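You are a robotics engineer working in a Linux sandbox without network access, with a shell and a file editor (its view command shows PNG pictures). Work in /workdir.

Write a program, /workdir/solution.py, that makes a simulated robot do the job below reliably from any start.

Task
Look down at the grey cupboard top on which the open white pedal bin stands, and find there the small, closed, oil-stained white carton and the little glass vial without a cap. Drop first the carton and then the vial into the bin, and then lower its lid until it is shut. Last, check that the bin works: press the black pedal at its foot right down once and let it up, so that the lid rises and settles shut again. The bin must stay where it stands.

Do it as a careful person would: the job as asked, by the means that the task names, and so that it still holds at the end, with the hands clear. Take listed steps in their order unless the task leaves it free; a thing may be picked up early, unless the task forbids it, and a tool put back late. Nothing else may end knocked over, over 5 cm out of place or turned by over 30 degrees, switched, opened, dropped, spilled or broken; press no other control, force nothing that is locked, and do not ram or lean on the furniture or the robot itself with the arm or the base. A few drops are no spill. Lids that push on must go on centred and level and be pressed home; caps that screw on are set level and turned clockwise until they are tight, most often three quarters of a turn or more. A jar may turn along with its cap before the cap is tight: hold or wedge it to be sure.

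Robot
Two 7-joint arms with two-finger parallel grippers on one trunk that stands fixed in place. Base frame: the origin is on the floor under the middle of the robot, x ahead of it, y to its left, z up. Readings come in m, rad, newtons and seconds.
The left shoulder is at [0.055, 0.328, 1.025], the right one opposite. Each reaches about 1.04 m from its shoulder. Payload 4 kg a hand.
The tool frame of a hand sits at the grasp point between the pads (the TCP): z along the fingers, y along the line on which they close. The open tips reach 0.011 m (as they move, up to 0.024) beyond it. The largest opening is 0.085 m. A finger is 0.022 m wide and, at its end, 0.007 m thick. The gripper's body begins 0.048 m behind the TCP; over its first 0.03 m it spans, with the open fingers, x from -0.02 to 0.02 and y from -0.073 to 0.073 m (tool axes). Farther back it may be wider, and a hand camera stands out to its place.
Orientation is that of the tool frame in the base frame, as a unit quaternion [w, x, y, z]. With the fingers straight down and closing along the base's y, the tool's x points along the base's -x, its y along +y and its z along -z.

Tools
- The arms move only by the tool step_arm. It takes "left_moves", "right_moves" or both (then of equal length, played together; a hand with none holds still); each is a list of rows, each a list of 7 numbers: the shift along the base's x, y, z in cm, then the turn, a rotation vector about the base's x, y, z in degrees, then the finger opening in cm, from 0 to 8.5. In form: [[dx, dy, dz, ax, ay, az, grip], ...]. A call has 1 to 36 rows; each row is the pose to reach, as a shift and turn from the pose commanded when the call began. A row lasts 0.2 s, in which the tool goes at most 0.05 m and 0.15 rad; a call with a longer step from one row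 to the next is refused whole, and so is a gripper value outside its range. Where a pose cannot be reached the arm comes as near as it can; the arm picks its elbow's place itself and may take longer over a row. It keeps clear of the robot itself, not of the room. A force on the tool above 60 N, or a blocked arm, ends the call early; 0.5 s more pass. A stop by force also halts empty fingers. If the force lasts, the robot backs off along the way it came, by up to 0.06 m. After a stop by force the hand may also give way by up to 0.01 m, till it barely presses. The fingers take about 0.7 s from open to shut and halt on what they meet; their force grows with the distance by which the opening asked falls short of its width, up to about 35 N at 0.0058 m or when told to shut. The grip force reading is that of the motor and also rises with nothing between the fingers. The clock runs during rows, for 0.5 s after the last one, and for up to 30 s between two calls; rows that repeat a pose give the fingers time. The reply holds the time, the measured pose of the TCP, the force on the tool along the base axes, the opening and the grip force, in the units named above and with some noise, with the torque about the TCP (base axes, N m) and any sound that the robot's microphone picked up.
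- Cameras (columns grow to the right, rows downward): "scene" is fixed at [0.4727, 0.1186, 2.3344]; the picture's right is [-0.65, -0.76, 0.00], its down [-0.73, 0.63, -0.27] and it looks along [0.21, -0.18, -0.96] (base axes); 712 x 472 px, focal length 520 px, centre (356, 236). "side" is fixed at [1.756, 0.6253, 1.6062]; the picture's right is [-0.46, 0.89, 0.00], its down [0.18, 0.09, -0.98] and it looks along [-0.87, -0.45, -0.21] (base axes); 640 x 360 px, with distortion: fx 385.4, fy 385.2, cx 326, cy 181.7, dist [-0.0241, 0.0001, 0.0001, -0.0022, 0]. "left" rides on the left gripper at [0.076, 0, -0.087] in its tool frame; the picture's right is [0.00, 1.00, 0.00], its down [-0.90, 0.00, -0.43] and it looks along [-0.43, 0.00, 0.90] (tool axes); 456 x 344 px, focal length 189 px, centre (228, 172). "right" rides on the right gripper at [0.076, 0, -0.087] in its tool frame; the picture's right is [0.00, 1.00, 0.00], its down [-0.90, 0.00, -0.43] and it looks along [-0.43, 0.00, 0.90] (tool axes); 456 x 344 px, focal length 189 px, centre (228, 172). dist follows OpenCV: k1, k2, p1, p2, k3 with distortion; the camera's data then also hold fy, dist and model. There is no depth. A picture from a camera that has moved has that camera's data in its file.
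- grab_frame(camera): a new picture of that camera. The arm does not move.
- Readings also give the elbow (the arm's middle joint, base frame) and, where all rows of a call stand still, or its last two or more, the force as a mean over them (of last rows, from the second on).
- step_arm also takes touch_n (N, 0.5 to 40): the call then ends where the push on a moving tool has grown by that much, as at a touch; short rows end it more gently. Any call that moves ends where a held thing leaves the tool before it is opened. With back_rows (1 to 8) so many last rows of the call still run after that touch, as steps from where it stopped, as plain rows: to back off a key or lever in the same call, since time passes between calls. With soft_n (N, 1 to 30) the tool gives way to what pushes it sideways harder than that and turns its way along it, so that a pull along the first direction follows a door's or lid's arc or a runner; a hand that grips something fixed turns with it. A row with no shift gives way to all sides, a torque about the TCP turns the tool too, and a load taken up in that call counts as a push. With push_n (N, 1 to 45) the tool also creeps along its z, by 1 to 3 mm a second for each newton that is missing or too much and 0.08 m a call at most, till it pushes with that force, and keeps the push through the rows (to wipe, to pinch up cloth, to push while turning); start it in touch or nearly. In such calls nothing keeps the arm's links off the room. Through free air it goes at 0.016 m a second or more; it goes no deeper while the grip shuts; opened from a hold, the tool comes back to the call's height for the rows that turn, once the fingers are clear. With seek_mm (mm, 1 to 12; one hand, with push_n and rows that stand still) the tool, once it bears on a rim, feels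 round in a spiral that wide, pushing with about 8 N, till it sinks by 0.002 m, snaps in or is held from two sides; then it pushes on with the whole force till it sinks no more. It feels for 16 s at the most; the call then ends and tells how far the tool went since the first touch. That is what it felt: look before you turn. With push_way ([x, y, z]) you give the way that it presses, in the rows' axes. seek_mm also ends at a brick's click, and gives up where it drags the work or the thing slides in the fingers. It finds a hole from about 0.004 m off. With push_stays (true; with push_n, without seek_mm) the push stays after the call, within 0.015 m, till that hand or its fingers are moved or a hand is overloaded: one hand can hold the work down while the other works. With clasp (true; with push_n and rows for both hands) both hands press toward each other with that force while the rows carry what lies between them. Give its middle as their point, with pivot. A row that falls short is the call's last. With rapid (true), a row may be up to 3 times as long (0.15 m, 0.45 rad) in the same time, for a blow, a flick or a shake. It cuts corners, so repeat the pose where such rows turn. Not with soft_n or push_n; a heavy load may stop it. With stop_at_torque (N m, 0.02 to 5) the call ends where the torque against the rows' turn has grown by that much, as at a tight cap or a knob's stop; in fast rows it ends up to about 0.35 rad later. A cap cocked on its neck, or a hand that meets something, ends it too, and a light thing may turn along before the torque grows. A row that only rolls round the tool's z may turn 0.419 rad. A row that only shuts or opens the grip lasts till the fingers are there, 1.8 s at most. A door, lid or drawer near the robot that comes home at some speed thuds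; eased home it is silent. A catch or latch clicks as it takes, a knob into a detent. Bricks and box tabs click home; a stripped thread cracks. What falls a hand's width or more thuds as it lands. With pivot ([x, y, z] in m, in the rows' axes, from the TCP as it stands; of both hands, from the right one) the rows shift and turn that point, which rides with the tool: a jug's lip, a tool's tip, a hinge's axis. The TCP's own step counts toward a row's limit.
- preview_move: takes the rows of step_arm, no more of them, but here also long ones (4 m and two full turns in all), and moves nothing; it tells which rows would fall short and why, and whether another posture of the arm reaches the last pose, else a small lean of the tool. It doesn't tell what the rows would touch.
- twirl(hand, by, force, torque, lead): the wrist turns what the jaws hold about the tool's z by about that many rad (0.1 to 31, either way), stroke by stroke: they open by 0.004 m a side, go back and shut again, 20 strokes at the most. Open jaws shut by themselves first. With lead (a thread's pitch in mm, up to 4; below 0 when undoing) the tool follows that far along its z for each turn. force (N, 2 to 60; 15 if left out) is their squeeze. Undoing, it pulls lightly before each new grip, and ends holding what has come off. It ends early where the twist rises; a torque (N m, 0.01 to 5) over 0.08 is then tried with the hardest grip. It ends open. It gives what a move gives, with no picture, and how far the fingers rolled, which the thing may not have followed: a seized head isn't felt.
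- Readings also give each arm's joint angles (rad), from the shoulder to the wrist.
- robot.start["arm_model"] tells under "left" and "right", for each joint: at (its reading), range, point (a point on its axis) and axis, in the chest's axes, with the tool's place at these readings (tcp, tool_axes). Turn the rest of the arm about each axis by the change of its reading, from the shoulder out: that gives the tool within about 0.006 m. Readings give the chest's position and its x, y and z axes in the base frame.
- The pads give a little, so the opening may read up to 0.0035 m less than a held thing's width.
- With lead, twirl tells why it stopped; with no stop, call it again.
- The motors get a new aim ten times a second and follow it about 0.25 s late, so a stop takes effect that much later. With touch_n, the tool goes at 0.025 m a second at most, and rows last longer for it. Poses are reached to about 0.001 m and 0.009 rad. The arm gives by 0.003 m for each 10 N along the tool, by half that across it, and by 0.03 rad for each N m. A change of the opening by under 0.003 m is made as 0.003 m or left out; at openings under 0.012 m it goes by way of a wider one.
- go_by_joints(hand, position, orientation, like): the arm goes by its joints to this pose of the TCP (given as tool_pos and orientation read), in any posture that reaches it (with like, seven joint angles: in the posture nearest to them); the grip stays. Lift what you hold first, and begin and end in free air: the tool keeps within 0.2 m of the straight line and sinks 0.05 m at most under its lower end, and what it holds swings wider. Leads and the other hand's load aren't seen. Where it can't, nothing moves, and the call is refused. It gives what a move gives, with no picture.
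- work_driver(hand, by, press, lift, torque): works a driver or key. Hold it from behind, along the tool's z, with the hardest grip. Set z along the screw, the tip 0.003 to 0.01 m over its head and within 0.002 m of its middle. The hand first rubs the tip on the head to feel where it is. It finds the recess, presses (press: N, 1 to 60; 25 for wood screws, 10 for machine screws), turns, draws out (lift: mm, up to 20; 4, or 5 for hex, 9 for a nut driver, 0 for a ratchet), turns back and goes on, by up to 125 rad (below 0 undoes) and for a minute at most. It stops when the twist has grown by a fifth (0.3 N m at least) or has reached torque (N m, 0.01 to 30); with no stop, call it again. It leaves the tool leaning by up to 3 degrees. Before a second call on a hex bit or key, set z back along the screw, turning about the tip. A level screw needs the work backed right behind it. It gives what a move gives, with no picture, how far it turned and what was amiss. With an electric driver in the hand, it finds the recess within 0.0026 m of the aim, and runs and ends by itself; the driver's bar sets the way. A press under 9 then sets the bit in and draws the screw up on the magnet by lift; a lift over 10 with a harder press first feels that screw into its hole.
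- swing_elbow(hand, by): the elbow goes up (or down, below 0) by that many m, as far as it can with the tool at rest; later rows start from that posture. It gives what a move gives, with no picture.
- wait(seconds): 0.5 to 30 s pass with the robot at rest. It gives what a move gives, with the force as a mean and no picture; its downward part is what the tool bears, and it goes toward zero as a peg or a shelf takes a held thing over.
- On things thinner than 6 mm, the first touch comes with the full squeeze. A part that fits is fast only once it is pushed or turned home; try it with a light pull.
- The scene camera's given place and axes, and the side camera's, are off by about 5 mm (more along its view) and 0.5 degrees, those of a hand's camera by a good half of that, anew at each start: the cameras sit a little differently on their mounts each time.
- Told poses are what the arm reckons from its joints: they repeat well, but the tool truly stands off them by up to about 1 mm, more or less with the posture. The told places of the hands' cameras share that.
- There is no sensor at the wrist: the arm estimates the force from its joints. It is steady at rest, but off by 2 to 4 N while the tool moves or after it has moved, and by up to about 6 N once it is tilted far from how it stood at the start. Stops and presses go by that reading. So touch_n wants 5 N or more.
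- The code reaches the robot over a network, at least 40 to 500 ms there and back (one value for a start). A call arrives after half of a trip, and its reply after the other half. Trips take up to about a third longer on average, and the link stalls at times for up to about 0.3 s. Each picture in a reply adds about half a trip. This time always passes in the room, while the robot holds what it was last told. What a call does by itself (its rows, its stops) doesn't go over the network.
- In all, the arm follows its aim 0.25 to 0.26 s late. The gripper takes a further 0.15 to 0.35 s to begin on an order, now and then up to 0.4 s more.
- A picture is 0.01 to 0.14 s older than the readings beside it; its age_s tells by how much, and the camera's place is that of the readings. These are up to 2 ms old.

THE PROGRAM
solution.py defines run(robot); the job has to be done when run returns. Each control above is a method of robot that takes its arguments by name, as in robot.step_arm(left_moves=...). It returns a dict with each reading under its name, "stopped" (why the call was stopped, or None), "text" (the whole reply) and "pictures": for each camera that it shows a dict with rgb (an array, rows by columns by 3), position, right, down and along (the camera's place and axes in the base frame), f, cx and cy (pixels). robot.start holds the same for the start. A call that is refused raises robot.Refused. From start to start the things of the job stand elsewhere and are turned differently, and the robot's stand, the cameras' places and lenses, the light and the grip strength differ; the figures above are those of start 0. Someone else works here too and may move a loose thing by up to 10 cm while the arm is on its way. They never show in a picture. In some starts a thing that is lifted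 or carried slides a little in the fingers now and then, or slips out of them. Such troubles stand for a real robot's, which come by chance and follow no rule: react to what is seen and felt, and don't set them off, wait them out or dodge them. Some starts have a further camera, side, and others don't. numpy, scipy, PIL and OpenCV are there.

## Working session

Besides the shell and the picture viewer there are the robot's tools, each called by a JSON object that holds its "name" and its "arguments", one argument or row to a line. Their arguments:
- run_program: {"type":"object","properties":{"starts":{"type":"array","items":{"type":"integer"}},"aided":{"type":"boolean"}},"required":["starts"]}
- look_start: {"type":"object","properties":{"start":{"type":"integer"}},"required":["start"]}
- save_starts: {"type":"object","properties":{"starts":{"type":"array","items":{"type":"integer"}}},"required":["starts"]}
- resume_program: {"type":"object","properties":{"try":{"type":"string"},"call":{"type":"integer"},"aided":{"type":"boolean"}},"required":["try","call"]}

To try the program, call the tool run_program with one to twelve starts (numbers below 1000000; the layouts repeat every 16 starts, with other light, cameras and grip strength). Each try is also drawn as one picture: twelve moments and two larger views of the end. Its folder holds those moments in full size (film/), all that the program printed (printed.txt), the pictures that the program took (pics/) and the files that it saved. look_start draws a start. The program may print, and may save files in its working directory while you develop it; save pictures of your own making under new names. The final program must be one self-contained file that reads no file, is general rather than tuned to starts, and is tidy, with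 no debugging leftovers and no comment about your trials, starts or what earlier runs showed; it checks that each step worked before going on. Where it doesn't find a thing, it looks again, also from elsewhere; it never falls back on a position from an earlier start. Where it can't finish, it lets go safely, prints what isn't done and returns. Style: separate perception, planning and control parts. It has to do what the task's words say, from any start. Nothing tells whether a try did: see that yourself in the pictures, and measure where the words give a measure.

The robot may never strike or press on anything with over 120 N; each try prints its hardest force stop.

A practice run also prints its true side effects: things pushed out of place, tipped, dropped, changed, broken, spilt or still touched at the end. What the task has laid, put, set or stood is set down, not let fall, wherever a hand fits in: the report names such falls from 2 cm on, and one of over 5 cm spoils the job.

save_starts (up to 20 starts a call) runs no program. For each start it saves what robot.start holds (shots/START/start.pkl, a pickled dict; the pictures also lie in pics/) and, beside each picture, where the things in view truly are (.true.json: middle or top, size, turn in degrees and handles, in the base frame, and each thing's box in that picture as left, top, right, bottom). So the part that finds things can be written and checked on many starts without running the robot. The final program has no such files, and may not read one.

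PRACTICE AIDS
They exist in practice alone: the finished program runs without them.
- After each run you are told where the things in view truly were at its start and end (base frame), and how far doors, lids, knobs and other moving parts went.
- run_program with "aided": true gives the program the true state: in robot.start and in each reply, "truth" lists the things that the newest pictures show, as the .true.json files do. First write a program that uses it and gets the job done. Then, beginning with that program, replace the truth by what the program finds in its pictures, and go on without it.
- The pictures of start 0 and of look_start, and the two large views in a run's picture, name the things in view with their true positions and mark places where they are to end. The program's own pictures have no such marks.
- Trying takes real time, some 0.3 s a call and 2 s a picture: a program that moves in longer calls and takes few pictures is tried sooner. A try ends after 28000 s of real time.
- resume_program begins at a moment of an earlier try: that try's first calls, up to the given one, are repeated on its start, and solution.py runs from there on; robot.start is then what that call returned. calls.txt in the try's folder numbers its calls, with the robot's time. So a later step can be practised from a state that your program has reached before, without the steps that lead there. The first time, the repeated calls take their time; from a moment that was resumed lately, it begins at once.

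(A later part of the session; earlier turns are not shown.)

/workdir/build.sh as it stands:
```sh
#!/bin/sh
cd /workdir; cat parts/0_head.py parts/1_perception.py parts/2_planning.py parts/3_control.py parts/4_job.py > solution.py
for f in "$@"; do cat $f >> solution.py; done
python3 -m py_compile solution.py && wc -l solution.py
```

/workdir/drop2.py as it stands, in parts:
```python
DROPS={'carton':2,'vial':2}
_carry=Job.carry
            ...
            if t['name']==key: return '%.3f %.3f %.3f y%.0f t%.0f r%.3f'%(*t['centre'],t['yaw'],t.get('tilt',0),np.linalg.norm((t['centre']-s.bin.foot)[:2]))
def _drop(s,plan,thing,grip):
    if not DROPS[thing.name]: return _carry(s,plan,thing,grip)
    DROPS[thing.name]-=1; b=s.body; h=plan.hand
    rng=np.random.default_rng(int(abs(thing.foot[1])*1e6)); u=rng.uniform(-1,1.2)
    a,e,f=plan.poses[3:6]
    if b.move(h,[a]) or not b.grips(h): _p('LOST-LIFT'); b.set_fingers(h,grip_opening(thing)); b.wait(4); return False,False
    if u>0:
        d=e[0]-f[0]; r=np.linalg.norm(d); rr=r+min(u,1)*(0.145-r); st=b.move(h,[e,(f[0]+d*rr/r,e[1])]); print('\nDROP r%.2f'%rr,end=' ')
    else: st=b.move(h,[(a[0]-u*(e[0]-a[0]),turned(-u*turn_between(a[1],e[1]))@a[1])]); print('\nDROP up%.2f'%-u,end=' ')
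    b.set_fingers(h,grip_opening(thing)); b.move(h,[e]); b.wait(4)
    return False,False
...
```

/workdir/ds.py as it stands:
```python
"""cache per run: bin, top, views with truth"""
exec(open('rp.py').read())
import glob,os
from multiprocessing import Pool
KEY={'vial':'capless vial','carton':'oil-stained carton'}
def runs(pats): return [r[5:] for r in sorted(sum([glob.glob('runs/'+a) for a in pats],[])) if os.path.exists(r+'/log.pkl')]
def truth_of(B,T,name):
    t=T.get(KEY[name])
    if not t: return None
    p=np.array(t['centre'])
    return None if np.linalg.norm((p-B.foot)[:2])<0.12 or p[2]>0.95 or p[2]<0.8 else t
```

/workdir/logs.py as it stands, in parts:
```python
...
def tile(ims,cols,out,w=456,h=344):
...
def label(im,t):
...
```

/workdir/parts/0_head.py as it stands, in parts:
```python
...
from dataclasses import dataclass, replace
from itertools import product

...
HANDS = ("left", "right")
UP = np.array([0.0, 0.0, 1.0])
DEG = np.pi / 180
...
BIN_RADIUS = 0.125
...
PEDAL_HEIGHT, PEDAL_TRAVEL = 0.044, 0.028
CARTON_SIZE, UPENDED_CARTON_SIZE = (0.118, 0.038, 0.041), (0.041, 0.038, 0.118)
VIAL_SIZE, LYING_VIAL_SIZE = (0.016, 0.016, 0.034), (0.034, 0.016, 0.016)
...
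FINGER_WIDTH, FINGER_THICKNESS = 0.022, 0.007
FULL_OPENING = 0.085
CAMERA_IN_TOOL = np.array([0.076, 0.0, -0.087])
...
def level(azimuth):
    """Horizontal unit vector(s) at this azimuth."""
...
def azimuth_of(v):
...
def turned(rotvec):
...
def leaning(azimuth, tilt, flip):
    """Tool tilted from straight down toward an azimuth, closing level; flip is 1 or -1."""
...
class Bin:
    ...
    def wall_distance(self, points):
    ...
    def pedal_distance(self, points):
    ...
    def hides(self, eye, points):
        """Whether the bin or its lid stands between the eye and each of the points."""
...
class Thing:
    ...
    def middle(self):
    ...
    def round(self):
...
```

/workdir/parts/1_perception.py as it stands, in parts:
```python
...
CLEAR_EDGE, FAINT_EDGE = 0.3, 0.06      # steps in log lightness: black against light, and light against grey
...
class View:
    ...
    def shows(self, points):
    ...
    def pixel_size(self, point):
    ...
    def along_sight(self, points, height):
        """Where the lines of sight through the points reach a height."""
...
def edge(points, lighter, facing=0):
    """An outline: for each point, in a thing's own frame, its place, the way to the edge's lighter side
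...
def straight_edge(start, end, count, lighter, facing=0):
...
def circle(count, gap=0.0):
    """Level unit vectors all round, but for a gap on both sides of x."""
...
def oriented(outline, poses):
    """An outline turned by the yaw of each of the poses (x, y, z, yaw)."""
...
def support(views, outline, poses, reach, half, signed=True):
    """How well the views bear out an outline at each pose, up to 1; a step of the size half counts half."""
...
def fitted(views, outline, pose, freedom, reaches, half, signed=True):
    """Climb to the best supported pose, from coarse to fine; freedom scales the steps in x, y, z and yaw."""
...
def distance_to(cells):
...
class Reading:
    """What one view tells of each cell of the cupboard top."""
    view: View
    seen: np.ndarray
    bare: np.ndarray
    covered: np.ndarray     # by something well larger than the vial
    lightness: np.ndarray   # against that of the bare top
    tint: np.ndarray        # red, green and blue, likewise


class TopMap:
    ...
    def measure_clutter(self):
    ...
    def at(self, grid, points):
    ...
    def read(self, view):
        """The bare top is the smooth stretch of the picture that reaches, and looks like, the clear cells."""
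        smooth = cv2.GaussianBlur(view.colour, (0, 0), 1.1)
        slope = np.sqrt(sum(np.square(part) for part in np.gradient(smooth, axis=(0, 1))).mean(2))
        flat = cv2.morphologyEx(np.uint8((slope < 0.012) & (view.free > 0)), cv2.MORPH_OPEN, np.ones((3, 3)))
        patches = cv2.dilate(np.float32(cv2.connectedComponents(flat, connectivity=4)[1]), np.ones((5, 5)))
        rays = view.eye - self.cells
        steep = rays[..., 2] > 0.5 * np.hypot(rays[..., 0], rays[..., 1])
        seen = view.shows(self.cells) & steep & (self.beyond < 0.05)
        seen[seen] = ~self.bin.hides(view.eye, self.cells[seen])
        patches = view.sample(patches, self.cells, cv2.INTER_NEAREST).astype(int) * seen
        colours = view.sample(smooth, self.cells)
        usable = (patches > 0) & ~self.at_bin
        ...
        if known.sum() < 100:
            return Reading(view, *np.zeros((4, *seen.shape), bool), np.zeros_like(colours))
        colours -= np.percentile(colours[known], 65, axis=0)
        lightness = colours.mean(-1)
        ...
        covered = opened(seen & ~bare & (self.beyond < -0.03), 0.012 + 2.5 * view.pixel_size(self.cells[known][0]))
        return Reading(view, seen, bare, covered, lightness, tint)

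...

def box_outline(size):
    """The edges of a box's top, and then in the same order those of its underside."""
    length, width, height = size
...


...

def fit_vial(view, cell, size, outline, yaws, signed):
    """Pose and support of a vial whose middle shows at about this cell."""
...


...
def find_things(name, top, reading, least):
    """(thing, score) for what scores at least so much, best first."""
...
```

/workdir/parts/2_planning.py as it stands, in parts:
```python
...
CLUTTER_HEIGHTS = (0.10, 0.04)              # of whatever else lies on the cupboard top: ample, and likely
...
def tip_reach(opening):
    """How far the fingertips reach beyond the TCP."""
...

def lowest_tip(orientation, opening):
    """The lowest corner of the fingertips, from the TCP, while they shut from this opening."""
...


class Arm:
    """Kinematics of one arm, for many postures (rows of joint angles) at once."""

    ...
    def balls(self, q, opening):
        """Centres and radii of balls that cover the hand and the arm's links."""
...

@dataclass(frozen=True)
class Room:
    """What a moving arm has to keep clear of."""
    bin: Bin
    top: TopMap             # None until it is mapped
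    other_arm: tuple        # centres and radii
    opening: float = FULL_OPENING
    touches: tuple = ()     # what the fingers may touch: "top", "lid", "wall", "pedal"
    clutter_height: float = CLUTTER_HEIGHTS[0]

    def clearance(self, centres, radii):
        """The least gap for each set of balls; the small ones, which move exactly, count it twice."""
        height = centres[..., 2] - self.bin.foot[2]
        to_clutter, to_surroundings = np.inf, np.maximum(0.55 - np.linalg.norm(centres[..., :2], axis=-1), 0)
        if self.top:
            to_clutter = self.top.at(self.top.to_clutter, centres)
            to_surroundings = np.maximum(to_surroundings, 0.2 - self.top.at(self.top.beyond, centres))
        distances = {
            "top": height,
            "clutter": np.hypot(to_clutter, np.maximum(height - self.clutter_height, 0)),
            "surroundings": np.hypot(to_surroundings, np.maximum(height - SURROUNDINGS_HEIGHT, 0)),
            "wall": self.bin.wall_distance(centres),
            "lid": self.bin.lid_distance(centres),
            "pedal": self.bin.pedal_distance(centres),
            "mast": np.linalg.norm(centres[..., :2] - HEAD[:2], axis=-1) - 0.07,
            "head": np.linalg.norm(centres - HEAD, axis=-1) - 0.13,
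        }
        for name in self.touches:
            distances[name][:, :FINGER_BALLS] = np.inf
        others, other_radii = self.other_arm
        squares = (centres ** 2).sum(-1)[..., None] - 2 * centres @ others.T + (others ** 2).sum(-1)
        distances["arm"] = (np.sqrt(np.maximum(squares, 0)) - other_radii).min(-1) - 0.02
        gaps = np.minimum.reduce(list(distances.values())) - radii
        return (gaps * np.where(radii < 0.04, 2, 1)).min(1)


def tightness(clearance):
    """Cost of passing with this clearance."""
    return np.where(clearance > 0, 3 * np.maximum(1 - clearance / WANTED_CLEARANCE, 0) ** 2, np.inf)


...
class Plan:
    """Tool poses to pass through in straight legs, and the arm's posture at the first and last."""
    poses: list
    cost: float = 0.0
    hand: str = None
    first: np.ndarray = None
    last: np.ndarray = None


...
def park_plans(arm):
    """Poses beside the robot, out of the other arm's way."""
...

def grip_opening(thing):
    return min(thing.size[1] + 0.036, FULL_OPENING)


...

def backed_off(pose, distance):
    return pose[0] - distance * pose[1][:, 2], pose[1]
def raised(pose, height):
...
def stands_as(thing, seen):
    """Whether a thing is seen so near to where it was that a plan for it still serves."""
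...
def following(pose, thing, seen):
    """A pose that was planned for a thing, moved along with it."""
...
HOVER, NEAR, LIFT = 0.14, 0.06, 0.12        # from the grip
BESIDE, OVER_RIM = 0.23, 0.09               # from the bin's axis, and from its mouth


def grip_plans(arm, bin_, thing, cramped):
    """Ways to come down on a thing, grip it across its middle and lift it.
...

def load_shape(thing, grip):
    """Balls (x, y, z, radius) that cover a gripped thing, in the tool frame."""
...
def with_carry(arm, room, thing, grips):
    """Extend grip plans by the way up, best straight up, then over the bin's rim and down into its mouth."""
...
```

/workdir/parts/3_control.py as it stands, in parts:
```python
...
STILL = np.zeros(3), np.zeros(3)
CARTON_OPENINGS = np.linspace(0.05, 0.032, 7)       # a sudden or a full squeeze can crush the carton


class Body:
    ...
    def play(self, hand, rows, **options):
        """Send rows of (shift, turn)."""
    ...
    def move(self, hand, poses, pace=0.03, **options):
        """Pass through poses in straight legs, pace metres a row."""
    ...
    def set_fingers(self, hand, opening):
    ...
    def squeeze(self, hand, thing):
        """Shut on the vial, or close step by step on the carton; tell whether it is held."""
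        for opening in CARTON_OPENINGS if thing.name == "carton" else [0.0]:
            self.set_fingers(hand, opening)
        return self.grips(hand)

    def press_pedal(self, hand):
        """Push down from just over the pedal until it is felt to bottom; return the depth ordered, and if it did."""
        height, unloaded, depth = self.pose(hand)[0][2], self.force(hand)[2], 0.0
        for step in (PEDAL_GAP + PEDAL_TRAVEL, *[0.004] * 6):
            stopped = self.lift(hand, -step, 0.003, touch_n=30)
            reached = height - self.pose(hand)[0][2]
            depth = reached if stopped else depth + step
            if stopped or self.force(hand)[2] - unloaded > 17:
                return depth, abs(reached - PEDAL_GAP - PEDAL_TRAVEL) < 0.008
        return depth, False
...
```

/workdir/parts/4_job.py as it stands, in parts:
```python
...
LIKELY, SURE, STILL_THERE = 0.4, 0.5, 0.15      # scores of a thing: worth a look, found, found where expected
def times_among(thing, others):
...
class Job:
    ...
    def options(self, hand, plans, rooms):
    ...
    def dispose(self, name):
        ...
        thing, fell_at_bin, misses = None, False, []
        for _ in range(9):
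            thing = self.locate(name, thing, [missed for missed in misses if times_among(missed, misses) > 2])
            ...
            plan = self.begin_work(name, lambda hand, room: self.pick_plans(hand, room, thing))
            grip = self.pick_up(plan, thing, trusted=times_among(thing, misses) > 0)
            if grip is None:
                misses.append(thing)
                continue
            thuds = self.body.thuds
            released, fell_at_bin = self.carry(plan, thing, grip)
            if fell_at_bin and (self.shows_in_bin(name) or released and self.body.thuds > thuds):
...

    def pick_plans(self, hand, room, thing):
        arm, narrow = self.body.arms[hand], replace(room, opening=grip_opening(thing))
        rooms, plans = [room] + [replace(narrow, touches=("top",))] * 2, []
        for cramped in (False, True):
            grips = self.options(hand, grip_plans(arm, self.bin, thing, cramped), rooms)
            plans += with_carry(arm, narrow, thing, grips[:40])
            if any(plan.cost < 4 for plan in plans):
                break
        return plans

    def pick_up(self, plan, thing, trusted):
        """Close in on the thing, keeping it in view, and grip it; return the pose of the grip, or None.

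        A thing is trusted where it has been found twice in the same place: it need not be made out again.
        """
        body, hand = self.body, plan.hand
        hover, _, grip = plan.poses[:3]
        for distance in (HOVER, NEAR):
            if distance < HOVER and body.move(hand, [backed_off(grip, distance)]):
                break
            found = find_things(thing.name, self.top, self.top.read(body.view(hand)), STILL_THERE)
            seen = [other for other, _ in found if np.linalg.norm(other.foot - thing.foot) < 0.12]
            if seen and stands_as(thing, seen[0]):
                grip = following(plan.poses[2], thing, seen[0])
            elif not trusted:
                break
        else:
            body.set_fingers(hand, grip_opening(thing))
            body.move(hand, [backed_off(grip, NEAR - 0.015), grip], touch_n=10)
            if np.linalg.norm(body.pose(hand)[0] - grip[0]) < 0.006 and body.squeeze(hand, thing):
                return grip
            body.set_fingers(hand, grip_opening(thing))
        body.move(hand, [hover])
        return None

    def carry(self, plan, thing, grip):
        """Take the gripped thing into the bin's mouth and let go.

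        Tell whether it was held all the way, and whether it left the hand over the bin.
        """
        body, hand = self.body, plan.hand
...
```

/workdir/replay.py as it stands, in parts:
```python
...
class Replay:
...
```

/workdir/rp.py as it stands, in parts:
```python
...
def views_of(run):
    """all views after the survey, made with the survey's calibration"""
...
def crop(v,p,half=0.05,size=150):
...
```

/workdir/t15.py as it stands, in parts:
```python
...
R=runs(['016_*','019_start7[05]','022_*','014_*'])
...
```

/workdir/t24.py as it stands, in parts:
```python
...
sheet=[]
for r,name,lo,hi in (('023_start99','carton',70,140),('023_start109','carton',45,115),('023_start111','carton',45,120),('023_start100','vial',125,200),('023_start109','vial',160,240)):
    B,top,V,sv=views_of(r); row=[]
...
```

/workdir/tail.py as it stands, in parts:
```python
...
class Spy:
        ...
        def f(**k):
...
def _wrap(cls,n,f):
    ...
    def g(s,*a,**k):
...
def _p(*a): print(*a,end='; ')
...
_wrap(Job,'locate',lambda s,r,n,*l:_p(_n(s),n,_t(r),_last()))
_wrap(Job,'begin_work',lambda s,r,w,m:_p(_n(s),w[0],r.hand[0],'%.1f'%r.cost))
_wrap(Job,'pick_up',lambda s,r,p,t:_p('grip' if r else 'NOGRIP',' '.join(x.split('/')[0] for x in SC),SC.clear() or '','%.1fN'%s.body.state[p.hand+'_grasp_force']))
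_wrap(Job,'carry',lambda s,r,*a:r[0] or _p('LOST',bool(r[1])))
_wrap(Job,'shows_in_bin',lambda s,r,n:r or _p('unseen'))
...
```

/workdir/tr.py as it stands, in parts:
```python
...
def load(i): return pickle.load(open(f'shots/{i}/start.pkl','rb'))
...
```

```bash
cd /workdir && cp -r parts parts_v2 && python3 - <<'EOF'
p='parts/1_perception.py'; s=open(p).read()
old=s[s.index('def box_outline(size):'):s.index('def fit_vial(')]
new='''# How the carton may rest: its size, its slope, how high its middle is raised by what lies under it, and the odds.
CARTON_RESTS = ((CARTON_SIZE, 0, 0, 1), (UPENDED_CARTON_SIZE, 0, 0, 0.75),
                (CARTON_SIZE, 29 * DEG, 0.027, 0.85), (CARTON_SIZE, 0, PEDAL_HEIGHT, 0.85))


def box_outline(size, slope=0):
    """The edges of a box's top, and then in the same order those of its underside."""
    length, width, height = size
    corners = np.array([(1, 1, 0), (-1, 1, 0), (-1, -1, 0), (1, -1, 0), (1, 1, 0)]) * (length / 2, width / 2, 0)
    waist = np.vstack([straight_edge(a, b, 4 + int(np.linalg.norm(b - a) / 0.02), -(a + b), a + b)
                       for a, b in zip(corners, corners[1:])])
    half = np.outer((1, 0, 0), height / 2 * UP)
    return np.vstack([edge(waist[:, 0], waist[:, 1]) + half, waist - half]) @ turned((0, slope, 0)) + half


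def carton_looks(top, reading, outline, poses):
    """For each pose, how far the box's top is white or stained, times how far what lies round it is grey."""
    view, feet, height = reading.view, poses[:, None, :3], top.bin.foot[2]
    upper, lower = np.split(oriented(outline, poses), 2, axis=1)
    facing = ((view.eye - feet) * lower[:, :, 2]).sum(-1, keepdims=True) > 0
    margin = 0.01 + 4 * view.pixel_size(poses[0, :3])
    outer = view.along_sight(feet + np.where(facing, lower[:, :, 0], upper[:, :, 0]) - margin * upper[:, :, 1], height)
    inner = feet + 0.65 * upper[:, :, 0] + 0.35 * upper[:, :, 0].mean(1, keepdims=True)
    outside_bin = np.linalg.norm((inner - top.bin.foot)[..., :2], axis=-1).min(1) > BIN_RADIUS
    inner = view.along_sight(inner, height)
    around = np.maximum(np.median(top.at(reading.lightness, outer), 1, keepdims=True), -0.18)
    red, green, _ = tint = np.moveaxis(top.at(reading.tint, inner), -1, 0)
    white = (top.at(reading.lightness, inner) > around + 0.03) & (np.abs(tint).max(0) < 0.1) & (green < 0.05)
    right_colour = top.at(reading.shown & ~reading.bare, inner) & (white | (red > np.maximum(0.08, 1.5 * green)))
    neutral = reading.seen & (top.beyond < -0.02) & (np.abs(reading.tint).max(-1) < 0.07)
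    room = np.select([reading.bare | neutral & (reading.lightness < 0.03), neutral], [1, -1], 0.6)
    return outside_bin * right_colour.mean(1) * np.maximum(top.at(room, outer).mean(1), 0)


def find_cartons(top, reading):
    """What may be the carton, however it rests, each with a score of up to 1."""
    view, found = reading.view, []
    pale = (distance_to(reading.bare | ~reading.shown) > 0.008) & (reading.lightness > -0.15)
    cells = top.cells[::3, ::3][top.beyond[::3, ::3] < 0.01]
    for size, slope, rise, odds in CARTON_RESTS:
        outline, crowns = box_outline(size, slope), cells + (rise + size[2]) * UP
        places = cells[top.at(pale, view.along_sight(crowns, top.bin.foot[2])) & ~top.bin.hides(view.eye, crowns)]
        if not len(places):
            continue
        yaws = np.arange(0, 360 if slope else 180, 12) * DEG
        poses = np.array([(*place, yaw) for place in places + rise * UP for yaw in yaws])
        scores = carton_looks(top, reading, outline, poses)
        best = np.argsort(-scores)[:800]
        poses, scores = poses[best], scores[best] * support([view], outline, poses[best], 0.006, FAINT_EDGE, False)
        for _ in range(3):
            pose, freedom = poses[scores.argmax()], (1, 1, 0, 2 / size[0])
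            scores[np.linalg.norm(poses[:, :3] - pose[:3], axis=1) < 0.06] = 0
            pose, edges = fitted([view], outline, pose, freedom, (0.006, 0.003, 0.0015), FAINT_EDGE, False)
            lighter = support([view], np.split(outline, 2)[0], pose[None], 0.0015, FAINT_EDGE)[0]
            looks = carton_looks(top, reading, outline, pose[None])[0]
            found.append((Thing("carton", pose[:3], pose[3], size), odds * (0.7 * edges + 0.3 * lighter) * looks))
    return found


'''
s=s.replace(old,new)
s=s.replace('''    view: View
    seen: np.ndarray
''','''    view: View
    shown: np.ndarray       # in the picture, and not at a grazing angle
    seen: np.ndarray        # not hidden by the bin, either
''')
s=s.replace('''        seen = view.shows(self.cells) & steep & (self.beyond < 0.05)
        seen[seen] = ~self.bin.hides(view.eye, self.cells[seen])
''','''        shown = view.shows(self.cells) & steep & (self.beyond < 0.05)
        seen = shown.copy()
        seen[shown] = ~self.bin.hides(view.eye, self.cells[shown])
''')
s=s.replace('np.zeros((4, *seen.shape), bool)','np.zeros((5, *seen.shape), bool)').replace('return Reading(view, seen, bare','return Reading(view, shown, seen, bare')
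open(p,'w').write(s)
EOF
cat > t25.py <<'EOF'
exec(open('ds.py').read())
import time
name='carton'
def one(r):
    B,top,V,sv=views_of(r); out=[]; seen=[]
    for i,c,v,T,now in sv[-8:]+V:
        if c=='side' or (c=='scene' and i<sv[-2][0]): continue
        t=T.get(KEY[name]); p=np.array(t['centre']) if t else np.zeros(3)
        if t and (np.linalg.norm((p-B.foot)[:2])<0.12 or p[2]>0.96 or p[2]<0.8): t=None
        if t is None and r<'023': continue
        if any(np.linalg.norm(v.eye-e)<0.01 and np.linalg.norm(p-q)<0.01 for e,q in seen): continue
        seen.append((v.eye,p)); rd=top.read(v); t0=time.time(); F=find_things(name,top,rd,0.05); dt=time.time()-t0
        vis=t is not None and v.shows(p[None,None]+0.03*circle(6)).all() and not B.hides(v.eye,p[None])[0]
        out.append(dict(tag=r[9:]+'#%d'%i,t=t,p=p,vis=vis,r=np.linalg.norm((p-B.foot)[:2]),dist=np.linalg.norm(p-v.eye),dt=dt,im=crop(v,p,0.13,120) if vis else None,
          F=[(g,s,np.linalg.norm(g.middle-p),np.linalg.norm(g.foot-v.eye),crop(v,g.middle,0.13,120),np.linalg.norm(v.along_sight(g.middle,p[2])-p) if t else 9) for g,s in F]))
    return out
if sys.argv[1]!='-':
    with Pool(2) as P: W=sum(P.map(one,runs(sys.argv[1:]),1),[])
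    pickle.dump(W,open('W.pkl','wb'))
W=pickle.load(open('W.pkl','rb'))
print('time',np.percentile([w['dt'] for w in W],[50,90,100]).round(1)); sheet=[]
for w in W:
    w['b']=next((f for f in w['F'] if f[5]<0.07),None); w['k']='raised' if w['p'][2]>0.89 else 'wall' if w['r']<0.19 else 'flat'
for kind,sel in (('near',lambda d:d<0.42),('far',lambda d:0.42<=d<0.8),('scene',lambda d:d>=0.8)):
    fp=sorted([(f[1],w['tag']+'_%d'%(1000*(f[0].foot[2]-0.857)),f[4]) for w in W for f in w['F'] if f[5]>0.1 and sel(f[3])],key=lambda x:-x[0]); o=''
    sheet+=[label(x[2],'%s %d'%(x[1],x[0]*100)) for x in fp[:12]]
    for k in ('flat','wall','raised'):
        w=[x for x in W if x['vis'] and sel(x['dist']) and x['k']==k]; g=[x['b'] for x in w if x['b']]
        if g: o+='\n    %s %d/%d %s e%s off>15mm: %d'%(k,len(g),len(w),np.percentile([f[1] for f in g],[0,10,25,50]).round(2),(1000*np.percentile([f[2] for f in g],[50,90,100])).round(0),sum(f[2]>0.015 for f in g))
    print(kind,'FP',np.array([x[0] for x in fp])[[0,1,2,5,10]].round(2),o)
T=sorted([w for w in W if w['vis'] and w['dist']<0.42],key=lambda w:w['b'][1] if w['b'] else 0)
E=sorted([w for w in T if w['b']],key=lambda w:-w['b'][2])
tile(sheet+[label(w['im'],'%s %d'%(w['tag'],100*(w['b'][1] if w['b'] else 0))) for w in T[:12]]+[label(w['im'],'%s %d e%d'%(w['tag'],100*w['b'][1],1000*w['b'][2])) for w in E[:12]],12,'v/a.png',120,120)
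EOF
OMP_NUM_THREADS=1 timeout 3000 python3 t25.py '022_*' '023_*'
```

```text
time [0.5 0.9 1.8]
near FP [0.38 0.38 0.38 0.36 0.36] 
    flat 166/166 [0.42 0.58 0.65 0.78] e[ 2.  4. 48.] off>15mm: 2
    wall 30/30 [0.41 0.48 0.56 0.66] e[ 4.  6. 18.] off>15mm: 1
    raised 15/16 [0.18 0.35 0.45 0.52] e[ 7. 53. 61.] off>15mm: 7
far FP [0.48 0.45 0.44 0.42 0.4 ] 
    flat 46/47 [0.46 0.63 0.7  0.76] e[ 3.  5. 21.] off>15mm: 1
    raised 1/1 [0.64 0.64 0.64 0.64] e[6. 6. 6.] off>15mm: 0
scene FP [0.48 0.44 0.41 0.38 0.37] 
    flat 43/43 [0.47 0.63 0.74 0.79] e[ 5. 10. 66.] off>15mm: 2
    wall 4/4 [0.43 0.53 0.69 0.78] e[ 5. 41. 56.] off>15mm: 1
    raised 3/3 [0.55 0.57 0.6  0.64] e[ 6. 22. 26.] off>15mm: 1
```

View /workdir/v/a.png

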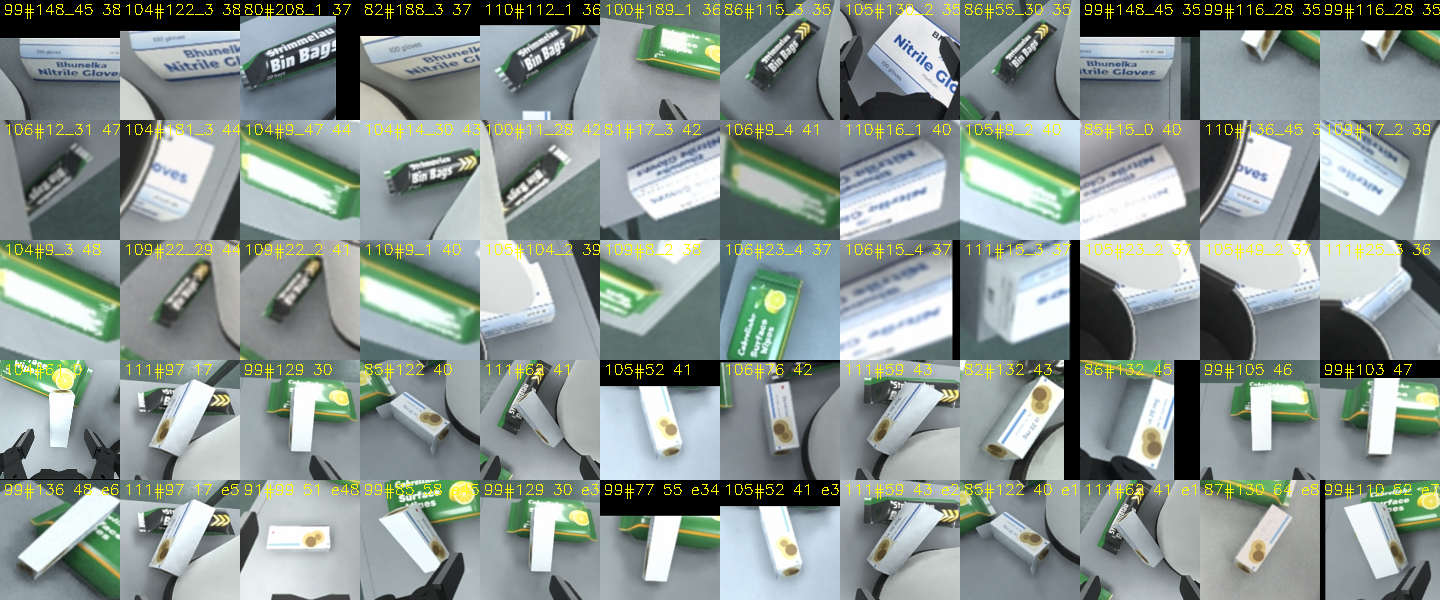

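```bash
cd /workdir && cat > t26.py <<'EOF'
import pickle
exec(open('ds.py').read())
W=pickle.load(open('W.pkl','rb'))
for w in W:
    F=[f for f in w['F'] if f[5]<0.07]
    if w['vis'] and F and w['dist']<0.42 and (w['p'][2]>0.89 or F[0][2]>0.015):
        print(w['tag'],'t%d z%.3f'%(w['t']['tilt'],w['p'][2]),' '.join('%s%d:%.2f/e%d'%('U' if f[0].size!=CARTON_SIZE else 'r',1000*(f[0].foot[2]-0.857),f[1],1000*f[2]) for f in F[:4]))
m=[]
for w in W:
    F=[f for f in w['F'] if f[5]<0.07]
    if w['vis'] and F and w['dist']<0.42 and w['p'][2]<0.89:
        a=max([f[1] for f in F if f[0].foot[2]<0.87 and f[0].size==CARTON_SIZE]+[0]); b=max([f[1] for f in F if f[0].foot[2]>0.87]+[0]); m.append(b/max(a,0.01))
print(np.percentile(m,[50,90,95,99,100]))
EOF
python3 t26.py
```

```text
85#122 t89 z0.878 r0:0.41/e18 U0:0.35/e75 r27:0.31/e33 r44:0.29/e56
91#99 t90 z0.879 r48:0.51/e48 r31:0.49/e30 r4:0.24/e18 U4:0.11/e55
104#55 t28 z0.906 r30:0.65/e1 r3:0.52/e25 r47:0.47/e22 U3:0.14/e47
104#59 t28 z0.906 r30:0.63/e1 r47:0.42/e19 r3:0.37/e26 U3:0.12/e24
104#65 t28 z0.906 r30:0.65/e1 r3:0.55/e25 r47:0.52/e18 U3:0.13/e43
105#52 t90 z0.879 r29:0.42/e31 r2:0.41/e3 r46:0.35/e53 U2:0.26/e65
111#59 t152 z0.908 r47:0.43/e20 r30:0.41/e2 r3:0.41/e57 U3:0.22/e30
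111#62 t152 z0.908 r30:0.41/e15 r47:0.38/e17 r47:0.38/e17 r3:0.37/e38
111#97 t152 z0.908 r3:0.18/e58 r30:0.15/e47 r47:0.13/e45 r47:0.10/e38
99#77 t147 z0.912 r1:0.56/e34 r28:0.41/e10 r45:0.38/e28 U1:0.22/e42
99#79 t147 z0.912 r28:0.59/e5 r45:0.50/e11 r1:0.32/e32 U1:0.13/e37
99#85 t147 z0.912 r1:0.58/e45 r28:0.39/e9 r45:0.34/e17 U1:0.18/e35
99#99 t147 z0.912 r28:0.55/e5 r1:0.47/e33 r45:0.43/e11 r28:0.12/e71
99#103 t147 z0.912 r28:0.47/e6 r1:0.39/e36 r45:0.29/e13 r45:0.25/e69
99#105 t147 z0.912 r28:0.46/e6 r45:0.33/e11 r1:0.32/e32 r45:0.16/e59
99#110 t147 z0.912 r28:0.52/e7 r45:0.33/e13 r1:0.26/e73 U1:0.25/e23
99#129 t147 z0.912 r1:0.30/e34 r45:0.29/e12 r28:0.23/e41 r28:0.20/e18
99#136 t147 z0.912 r45:0.49/e61 r45:0.49/e61 r1:0.46/e38 r28:0.34/e10
[0.6   0.743 0.788 0.946 2.169]
```

```bash
cd /workdir && cat > t27.py <<'EOF'
exec(open('ds.py').read())
src=open('parts/1_perception.py').read(); src=src[src.index('def find_cartons'):src.index('def fit_vial')].replace('odds * (0.7 * edges + 0.3 * lighter) * looks))','(edges,lighter,looks)))'); exec(src)
for r,idx in (('022_start85',[122]),('022_start91',[99]),('023_start104',[55,65]),('023_start105',[52]),('023_start111',[59,62,97]),('023_start99',[77,79,85,99,103,129,136])):
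    B,top,V,sv=views_of(r)
    for i,c,v,T,now in V:
        if i in idx:
            p=np.array(T[KEY['carton']]['centre']); F=[f for f in find_cartons(top,top.read(v)) if np.linalg.norm(v.along_sight(f[0].middle,p[2])-p)<0.07 and f[0].size==CARTON_SIZE and f[1][2]>0.3]
            print(r[9:],i,'z%.3f'%p[2],' '.join('r%d:%.2f,%.2f,%.2f/e%d'%(1000*(f[0].foot[2]-B.foot[2]),*f[1],1000*np.linalg.norm(f[0].middle-p)) for f in F))
EOF
OMP_NUM_THREADS=1 python3 t27.py
```

```text
85 122 z0.878 r0:0.68,-0.11,0.91/e18 r0:0.42,0.04,0.53/e42 r27:0.63,0.06,0.79/e33 r27:0.49,0.11,0.57/e70 r44:0.56,0.48,0.64/e56
91 99 z0.879 r0:0.62,-0.08,0.57/e18 r0:0.31,-0.02,0.46/e48 r27:0.61,0.64,0.93/e30 r44:0.60,0.75,0.93/e48 r44:0.25,0.06,0.36/e71
104 55 z0.906 r0:0.64,0.54,0.84/e25 r27:0.87,0.87,0.89/e1 r44:0.69,0.41,0.91/e22
104 65 z0.906 r0:0.64,0.53,0.90/e25 r27:0.85,0.85,0.90/e1 r44:0.75,0.51,0.90/e18
105 52 z0.879 r0:0.56,0.23,0.90/e3 r27:0.62,0.47,0.86/e31 r44:0.60,0.66,0.66/e53
111 59 z0.908 r0:0.56,0.29,0.85/e57 r0:0.51,0.11,0.51/e32 r27:0.75,0.37,0.77/e2 r27:0.66,-0.46,0.60/e67 r27:0.47,0.01,0.33/e62 r44:0.70,0.23,0.91/e20
111 62 z0.908 r0:0.55,0.26,0.80/e38 r0:0.53,0.13,0.47/e41 r27:0.67,0.49,0.79/e15 r27:0.47,-0.00,0.50/e49 r44:0.70,0.33,0.76/e17 r44:0.70,0.33,0.76/e17
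111 97 z0.908 r0:0.51,-0.16,0.58/e58 r0:0.43,-0.07,0.30/e46 r27:0.52,0.09,0.47/e47 r44:0.44,-0.01,0.39/e38 r44:0.51,0.42,0.31/e45
99 77 z0.912 r0:0.64,0.69,0.86/e34 r0:0.29,0.15,0.38/e53 r27:0.79,0.54,0.68/e10 r44:0.64,0.69,0.68/e28 r44:0.31,-0.14,0.31/e62
99 79 z0.912 r0:0.58,0.53,0.57/e32 r27:0.88,0.88,0.79/e5 r44:0.80,0.46,0.84/e11
99 85 z0.912 r0:0.69,0.67,0.86/e45 r27:0.76,0.72,0.61/e9 r44:0.75,0.29,0.65/e17
99 99 z0.912 r0:0.58,0.50,0.84/e33 r27:0.83,0.86,0.77/e5 r27:0.49,0.11,0.38/e71 r27:0.55,-0.07,0.35/e67 r44:0.73,0.34,0.81/e11
99 103 z0.912 r0:0.51,0.39,0.81/e36 r0:0.41,0.02,0.52/e47 r27:0.76,0.83,0.71/e6 r44:0.58,0.49,0.61/e13 r44:0.52,0.32,0.64/e69
99 129 z0.912 r0:0.52,0.49,0.59/e34 r27:0.64,0.62,0.37/e18 r27:0.46,0.40,0.61/e41 r44:0.53,0.44,0.69/e12 r44:0.55,0.53,0.32/e52 r44:0.34,0.20,0.33/e70
99 136 z0.912 r0:0.59,0.46,0.83/e38 r27:0.71,0.42,0.65/e10 r27:0.71,0.42,0.65/e10 r44:0.64,0.72,0.86/e61 r44:0.66,0.55,0.44/e14 r44:0.64,0.72,0.86/e61
```

```bash
cd /workdir && python3 - <<'EOF'
p='parts/1_perception.py'; s=open(p).read()
s=s.replace('''            found.append((Thing("carton", pose[:3], pose[3], size), odds * (0.7 * edges + 0.3 * lighter) * looks))
    return found
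''','''            score = odds * (0.7 * edges + 0.3 * lighter) * looks
            found.append((score, np.sqrt(odds) * edges, Thing("carton", pose[:3], pose[3], size)))
    return without_rivals(view, found)


def without_rivals(view, found):
    """Of (score, fit, thing) that show in one place, the thing that fits best, with the best score."""
    found, kept = sorted(found, key=lambda entry: -entry[0]), []
    while found:
        best, _, first = found[0]
        same = [np.linalg.norm(view.along_sight(thing.middle, first.middle[2]) - first.middle) < 0.06
                for _, _, thing in found]
        rivals = [entry for entry in compress(found, same) if entry[0] >= min(best, 0.5 * best)]
        kept.append((max(rivals, key=lambda entry: entry[1])[2], best))
        found = list(compress(found, np.logical_not(same)))
    return kept
''')
open(p,'w').write(s)
p='parts/0_head.py'; s=open(p).read(); open(p,'w').write(s.replace('from itertools import product','from itertools import compress, product'))
EOF
OMP_NUM_THREADS=1 timeout 3000 python3 t25.py '022_*' '023_*' '016_*' && python3 t26.py
```

```text
time [0.6 1.  1.9]
near FP [0.38 0.38 0.38 0.36 0.36] 
    flat 211/211 [0.42 0.58 0.68 0.79] e[ 2.  4. 31.] off>15mm: 2
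    wall 34/34 [0.41 0.49 0.57 0.68] e[ 3.  6. 18.] off>15mm: 1
    raised 15/16 [0.18 0.35 0.45 0.52] e[ 6. 18. 58.] off>15mm: 3
far FP [0.48 0.48 0.45 0.42 0.4 ] 
    flat 67/68 [0.46 0.65 0.7  0.74] e[ 3.  6. 21.] off>15mm: 1
    raised 1/1 [0.64 0.64 0.64 0.64] e[6. 6. 6.] off>15mm: 0
scene FP [0.44 0.41 0.39 0.38 0.37] 
    flat 57/57 [0.47 0.64 0.74 0.79] e[ 6. 10. 66.] off>15mm: 2
    wall 4/4 [0.43 0.53 0.69 0.78] e[ 5. 13. 15.] off>15mm: 1
    raised 3/3 [0.55 0.57 0.6  0.64] e[4. 6. 6.] off>15mm: 0
85#122 t89 z0.878 r0:0.41/e18 r27:0.18/e70
91#99 t90 z0.879 r31:0.51/e30 r48:0.06/e71
104#55 t28 z0.906 r30:0.65/e1
104#59 t28 z0.906 r30:0.63/e1 r30:0.12/e65
104#65 t28 z0.906 r30:0.65/e1
105#52 t90 z0.879 r29:0.42/e31
111#59 t152 z0.908 r30:0.43/e2 r47:0.12/e76
111#62 t152 z0.908 r47:0.41/e17 r30:0.14/e49
111#97 t152 z0.908 r3:0.18/e58
99#77 t147 z0.912 r28:0.56/e10
99#79 t147 z0.912 r28:0.59/e5 r1:0.10/e86
99#85 t147 z0.912 r28:0.58/e9
99#99 t147 z0.912 r28:0.55/e5
99#103 t147 z0.912 r28:0.47/e6
99#105 t147 z0.912 r28:0.46/e6 r45:0.16/e59
99#110 t147 z0.912 r28:0.52/e7
99#129 t147 z0.912 r28:0.30/e18
99#136 t147 z0.912 r28:0.49/e10 r1:0.10/e95
[ 0.     0.     0.127  0.437 51.172]
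```

```bash
cd /workdir && python3 - <<'EOF'
p='parts/2_planning.py'; s=open(p).read()
def rep(a,b):
    global s
    assert s.count(a)==1,(s.count(a),a); s=s.replace(a,b)
rep(s[s.index('def lowest_tip('):s.index('class Arm:')],'''def lowest_tip(orientation, *openings):
    """The lowest corner that the fingertips have at any of the openings, from the TCP."""
    corners = np.array([(x * FINGER_WIDTH / 2, y * (w / 2 + FINGER_THICKNESS), tip_reach(w))
                        for x, y, w in product((1, -1), (1, -1), openings)]) @ orientation.T
    return corners[corners[:, 2] < corners[:, 2].min() + 1e-4].mean(0)


''')
rep('''    cost: float = 0.0
    hand: str = None
''','''    cost: float = 0.0
    opening: float = FULL_OPENING       # with which the fingers come to a thing: shut, where they drag it
    hand: str = None
''')
rep(s[s.index('def grip_opening('):s.index('def backed_off(')],'')
rep(s[s.index('def grip_plans('):s.index('def load_shape(')],'''@dataclass(frozen=True)
class Grip:
    """A way to take a thing between the fingers."""
    width: float            # of the thing between them
    opening: float
    turn: float = 0.0       # from closing across its length
    short: float = 0.0      # how far short of its middle they stay


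def grips_for(thing):
    """The roomy grip across a thing's middle, and then narrow ones by its near end or side for cramped places."""
    length, width, _ = thing.size
    grips = [Grip(width, width + 0.036), Grip(width, width + 0.018, 0, max(0.007, 0.28 * length))]
    return grips + [Grip(length, length + 0.018, np.pi / 2, 0.007)] * (width < length < 0.06)


def in_sight(bin_, pose, thing):
    return not bin_.hides(pose[0] + pose[1] @ CAMERA_IN_TOOL, thing.foot[None]).any()


def grip_plans(arm, bin_, thing, grip):
    """Ways to come down on a thing, grip it with the tips just clear of the top, and lift it."""
    cramped, ways, leans = grip.short > 0, thing.yaw + grip.turn + np.array([0, np.pi]), [0]
    if thing.round:
        ways = azimuth_of(thing.foot - arm.shoulder) + np.arange(-90, 91, 22.5) * DEG
    elif thing.name == "carton":
        leans = np.array([0, -10, 10, -20, 20]) * DEG
    skews = np.array([0, -14, 14] if cramped and not thing.round else [0]) * DEG
    gap = max(0.002 if cramped else 0.004, thing.size[2] - 0.034)
    lift = LIFT * UP + cramped * 0.03 * level(azimuth_of(thing.foot - bin_.foot))
    plans = []
    for way, skew, tilt, lean, flip in product(ways, skews, np.arange(0, 61, 12) * DEG, leans, (1, -1)):
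        rot = turned(lean * level(way)) @ leaning(way + skew, tilt, flip)
        at = thing.foot - 0.009 * rot[:, 2] - grip.short * level(way)
        at[2] = thing.foot[2] + gap - lowest_tip(rot, grip.width, grip.opening)[2]
        poses = [backed_off((at, rot), HOVER), backed_off((at, rot), NEAR), (at, rot), (at + lift, rot)]
        if in_sight(bin_, poses[0], thing):
            plans.append(Plan(poses, 1.2 * tilt ** 2 + 8 * abs(lean) + 4 * abs(skew) + 1.5 * cramped, grip.opening))
    return plans


def drag_plans(arm, top, thing):
    """Ways to set the shut fingertips on a thing that lies badly, and draw it to more room or nearer to the arm."""
    shifts = DRAG * circle(16)
    ways = thing.foot + np.linspace(0, 1, 4)[:, None, None] * shifts
    rim = ways[:, :, None] + box_outline(thing.size)[:, 0] @ turned(thing.yaw * UP).T
    gaps = np.minimum.reduce([top.bin.wall_distance(rim), top.bin.pedal_distance(rim), top.at(top.to_clutter, rim),
                              0.04 - top.at(top.beyond, rim)]).min(-1)
    far = np.linalg.norm((ways - arm.shoulder)[..., :2], axis=-1)
    badness = 3 * np.maximum(1 - gaps / 0.06, 0) + 20 * np.maximum(far - 0.65, 0)
    gains = (badness[0] - badness[-1]) * (gaps[1:].min(0) >= np.minimum(gaps[0], 0.01))
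    plans = []
    for best, way, tilt, flip in product(np.argsort(-gains)[:2], np.arange(0, 360, 22.5) * DEG,
                                         np.array([12, 27, 42, 57]) * DEG, (1, -1)):
        rot = leaning(way, tilt, flip)
        over = thing.foot + (thing.size[2] + DRAG_GAP) * UP - lowest_tip(rot, 0), rot
        on = raised(over, -DRAG_GAP)
        poses = [backed_off(over, HOVER), backed_off(over, NEAR), over, on, (on[0] + shifts[best], rot)]
        if gains[best] > 0.5 and in_sight(top.bin, poses[0], thing):
            plans.append(Plan(poses, 4 + 1.2 * tilt ** 2 - 0.5 * gains[best], 0.0))
    return plans


''')
rep('''BESIDE, OVER_RIM = 0.23, 0.09               # from the bin's axis, and from its mouth
''','''BESIDE, OVER_RIM = 0.23, 0.09               # from the bin's axis, and from its mouth
DRAG, DRAG_GAP = 0.07, 0.02                 # how far a thing is drawn, and from how high the fingers feel for it
''')
open(p,'w').write(s)

p='parts/3_control.py'; s=open(p).read()
rep('''            self.set_fingers(hand, opening)
        return self.grips(hand)
''','''            self.set_fingers(hand, opening)
            if self.state[f"{hand}_grasp_force"] > CARTON_SQUEEZE:
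                break
        return self.grips(hand)

    def drag(self, hand, shift):
        """Feel down for the thing under the fingertips and draw it along, pressing lightly."""
        if self.lift(hand, -2 * DRAG_GAP, 0.004, touch_n=6):
            self.play(hand, [(share * shift, np.zeros(3)) for share in np.linspace(0, 1, 15)],
                      push_n=7, push_way=[0, 0, -1])
        self.lift(hand, 2 * DRAG_GAP, 0.01)
''')
rep('''can crush the carton
''','''can crush the carton
CARTON_SQUEEZE = 14                                 # newtons that are enough
''')
open(p,'w').write(s)

p='parts/4_job.py'; s=open(p).read()
rep('for _ in range(9):','for _ in range(12):')
rep('''            grip = self.pick_up(plan, thing, trusted=times_among(thing, misses) > 0)
            if grip is None:
                misses.append(thing)
                continue
''','''            grip = self.close_in(plan, thing, trusted=times_among(thing, misses) > 0)
            if not (grip and self.take_hold(plan, thing, grip)):
                self.body.move(plan.hand, plan.poses[:1])
                misses.append(thing)
                continue
''')
rep('released, fell_at_bin = self.carry(plan, thing, grip)','released, fell_at_bin = self.carry(plan, grip)')
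rep(s[s.index('    def pick_plans('):s.index('        """Take the gripped thing into')],'''    def pick_plans(self, hand, room, thing):
        """Ways to pick a thing up and carry it; where none is easy, also ways to drag the carton to a better place."""
        arm, plans = self.body.arms[hand], []
        for grip in grips_for(thing):
            narrow = replace(room, opening=grip.opening)
            rooms = [room] + [replace(narrow, touches=("top",))] * 2
            grips = self.options(hand, grip_plans(arm, self.bin, thing, grip), rooms)
            plans += with_carry(arm, narrow, thing, grips[:40])
            if any(plan.cost < 3.5 for plan in plans):
                return plans
        if thing.size == CARTON_SIZE:
            plans += self.options(hand, drag_plans(arm, self.top, thing), [room] + [replace(room, opening=0)] * 3)
        return plans

    def close_in(self, plan, thing, trusted):
        """Come near the thing, keeping it in view; return the pose at which to take hold of it, or None.

        A thing is trusted where it has been found twice in the same place: it need not be made out again.
        """
        body, hand, grip = self.body, plan.hand, plan.poses[2]
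        for distance in (HOVER, NEAR):
            if distance < HOVER and body.move(hand, [backed_off(grip, distance)]):
                return None
            found = find_things(thing.name, self.top, self.top.read(body.view(hand)), STILL_THERE)
            seen = [other for other, _ in found if np.linalg.norm(other.foot - thing.foot) < 0.12]
            if seen and stands_as(thing, seen[0]):
                grip = following(plan.poses[2], thing, seen[0])
            elif not trusted:
                return None
        return grip

    def take_hold(self, plan, thing, grip):
        """Grip the thing, or drag it where that is the plan; tell whether it is held."""
        body, hand = self.body, plan.hand
        body.set_fingers(hand, plan.opening)
        body.move(hand, [backed_off(grip, NEAR - 0.015), grip], touch_n=10)
        if np.linalg.norm(body.pose(hand)[0] - grip[0]) > 0.006:
            return False
        if plan.opening == 0:
            body.drag(hand, plan.poses[4][0] - plan.poses[3][0])
        elif body.squeeze(hand, thing):
            return True
        body.set_fingers(hand, plan.opening)
        return False

    def carry(self, plan, grip):
''')
s=s.replace('grip_opening(thing)','plan.opening')
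open(p,'w').write(s)

p='tail.py'; s=open(p).read()
rep("'%.1f'%r.cost))","'%.1f o%.0f t%.0f l%.0f'%(r.cost,1000*r.opening,np.arccos(-r.poses[0][1][2,2])/DEG,np.arcsin(abs(r.poses[0][1][2,1]))/DEG) if w in ('carton','vial') else '%.1f'%r.cost))")
rep(s[s.index("_wrap(Job,'pick_up'"):s.index("_wrap(Job,'carry'")],'''_wrap(Job,'close_in',lambda s,r,p,t:_p('near' if r else 'GONE',' '.join(x.split('/')[0] for x in SC),SC.clear() or ''))
_wrap(Job,'take_hold',lambda s,r,p,*a:_p('grip' if r else 'NOGRIP' if p.opening else 'DRAG%.0f'%(azimuth_of(p.poses[4][0]-p.poses[3][0])/DEG),'%.0fN'%s.body.state[p.hand+'_grasp_force']))
''')
open(p,'w').write(s)
p='drop2.py'; s=open(p).read()
s=s.replace('def _drop(s,plan,thing,grip):\n    if not DROPS[thing.name]: return _carry(s,plan,thing,grip)','''_th=Job.take_hold
def _t2(s,plan,thing,grip): s.thing=thing; return _th(s,plan,thing,grip)
Job.take_hold=_t2
def _drop(s,plan,grip):
    thing=s.thing
    if not DROPS[thing.name]: return _carry(s,plan,grip)''').replace('grip_opening(thing)','plan.opening')
open(p,'w').write(s)
EOF
grep -n "lowest_tip\|grip_opening\|grip_pose" parts/*.py; cat firm.py
cat > t13.py <<'EOF'
exec(open('rp.py').read())
import time
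name=sys.argv[1]
def desc(p): return '%.1f,o%.0f,t%.0f,l%.0f'%(p.cost,1000*p.opening,np.arccos(-p.poses[0][1][2,2])/DEG,np.arcsin(abs(p.poses[0][1][2,1]))/DEG)+(',d%.0f'%(azimuth_of(p.poses[4][0]-p.poses[3][0])/DEG) if not p.opening else '')
def setup(r):
    B,top,V,sv=views_of(r); R=Replay(r); job=Job(R); job.bin=B; job.top=top
    job.body.state=[x for m,k,x in R.calls[:sv[-1][0]] if m=='go_by_joints'][-1]
    for h in HANDS:
        arm=job.body.arms[h]; p=job.options(h,park_plans(arm),[job.room(h)])[0]; c,rr=arm.balls(p.first[None],0.085); job.parked[h]=(c[0],rr)
    return B,top,V,job
def best(job,t):
    for ch in CLUTTER_HEIGHTS:
        ps=[p for h in HANDS for p in job.pick_plans(h,job.room(h,clutter_height=ch),t)]
        if ps: return desc(min(ps,key=lambda p:p.cost))+'*'*(ch<0.05)
    return 'X'
if name!='-':
  for r in sys.argv[2:]:
    B,top,V,job=setup(r)
    for az in ((70,100) if name=='carton' else (225,260)):
      for rel in (0,45,90):
        out=[]
        for gap in ((0.002,0.015,0.03) if name=='carton' else (0.0,0.006,0.015)):
            size=CARTON_SIZE if name=='carton' else LYING_VIAL_SIZE
            d=0.125
            while Thing(name,B.foot+d*level(az*DEG),(az+rel)*DEG,size).distance(B.foot)<0.125+gap: d+=0.001
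            t=Thing(name,B.foot+d*level(az*DEG),(az+rel)*DEG,size)
            top.to_clutter=top.measure_clutter() if name!='carton' else np.where(np.linalg.norm(top.cells-t.foot,axis=-1)<0.2,np.maximum(top.to_clutter,0.1),top.to_clutter)
            t0=time.time(); out.append('%d:%s'%(gap*1000,best(job,t)))
        print(r[9:],az,rel,' '.join(out),'%.0fs'%(time.time()-t0),flush=True)
EOF
export OMP_NUM_THREADS=1; (python3 t13.py carton 023_start106 > o1.txt 2>&1 &  python3 t13.py vial 023_start106 > o2.txt 2>&1; wait); cat o1.txt o2.txt
```

```text
parts/2_planning.py:30:def lowest_tip(orientation, *openings):
parts/2_planning.py:321:        at[2] = thing.foot[2] + gap - lowest_tip(rot, grip.width, grip.opening)[2]
parts/2_planning.py:342:        over = thing.foot + (thing.size[2] + DRAG_GAP) * UP - lowest_tip(rot, 0), rot
parts/2_planning.py:445:        over = bin_.pedal + 0.004 * bin_.front + PEDAL_GAP * UP - lowest_tip(rot, 0), rot
_disp=Job.dispose
def _d(s,name):
    _disp(s,name); raise SystemError
Job.dispose=_d
_r2=run
def run(robot):
    try: _r2(robot)
    except SystemError: pass
106 70 0 2:2.9,o0,t27,l0,d112 15:3.1,o0,t27,l0,d135 30:3.3,o0,t27,l0,d135 14s
106 70 45 2:2.9,o74,t36,l0 15:1.8,o74,t24,l0 30:1.9,o74,t24,l0 5s
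106 70 90 2:4.8,o0,t42,l0,d112 15:3.6,o0,t42,l0,d112 30:3.4,o0,t27,l0,d135 6s
106 100 0 2:3.3,o56,t12,l0 15:2.3,o74,t12,l0 30:1.8,o74,t12,l0 8s
106 100 45 2:3.3,o0,t27,l0,d68 15:2.8,o74,t12,l0 30:1.7,o74,t12,l0 14s
106 100 90 2:5.1,o0,t57,l0,d68 15:3.4,o0,t27,l0,d68 30:3.2,o0,t27,l0,d68 12s
106 225 0 0:4.0,o34,t36,l0 6:3.0,o52,t36,l0 15:2.3,o52,t36,l0 9s
106 225 45 0:6.7,o34,t24,l0 6:5.2,o34,t24,l0 15:3.7,o34,t24,l0 20s
106 225 90 0:5.4,o52,t36,l0 6:4.3,o52,t36,l0 15:3.8,o52,t36,l0 10s
106 260 0 0:3.7,o52,t36,l0 6:2.8,o52,t36,l0 15:2.6,o52,t36,l0 4s
106 260 45 0:7.1,o34,t24,l0 6:5.5,o34,t24,l0 15:5.0,o52,t36,l0 8s
106 260 90 0:5.5,o52,t36,l0 6:4.4,o52,t36,l0 15:3.9,o52,t36,l0 7s
```

```bash
cd /workdir && cat >> firm.py <<'EOF'
def _truth(s,name):
    key={'vial':'capless vial','carton':'oil-stained carton'}[name]
    for n,k,x in s.body.robot.log[::-1][:40]:
        for t in (x or {}).get('truth',[]):
            if t['name']==key: return '%.3f %.3f %.3f y%.0f t%.0f r%.3f'%(*t['centre'],t['yaw'],t.get('tilt',0),np.linalg.norm((t['centre']-s.bin.foot)[:2]))
_wrap(Job,'locate',lambda s,r,n,*l:_p('T',_truth(s,n)))
EOF
./build.sh tail.py firm.py
```

```text
1631 solution.py
```

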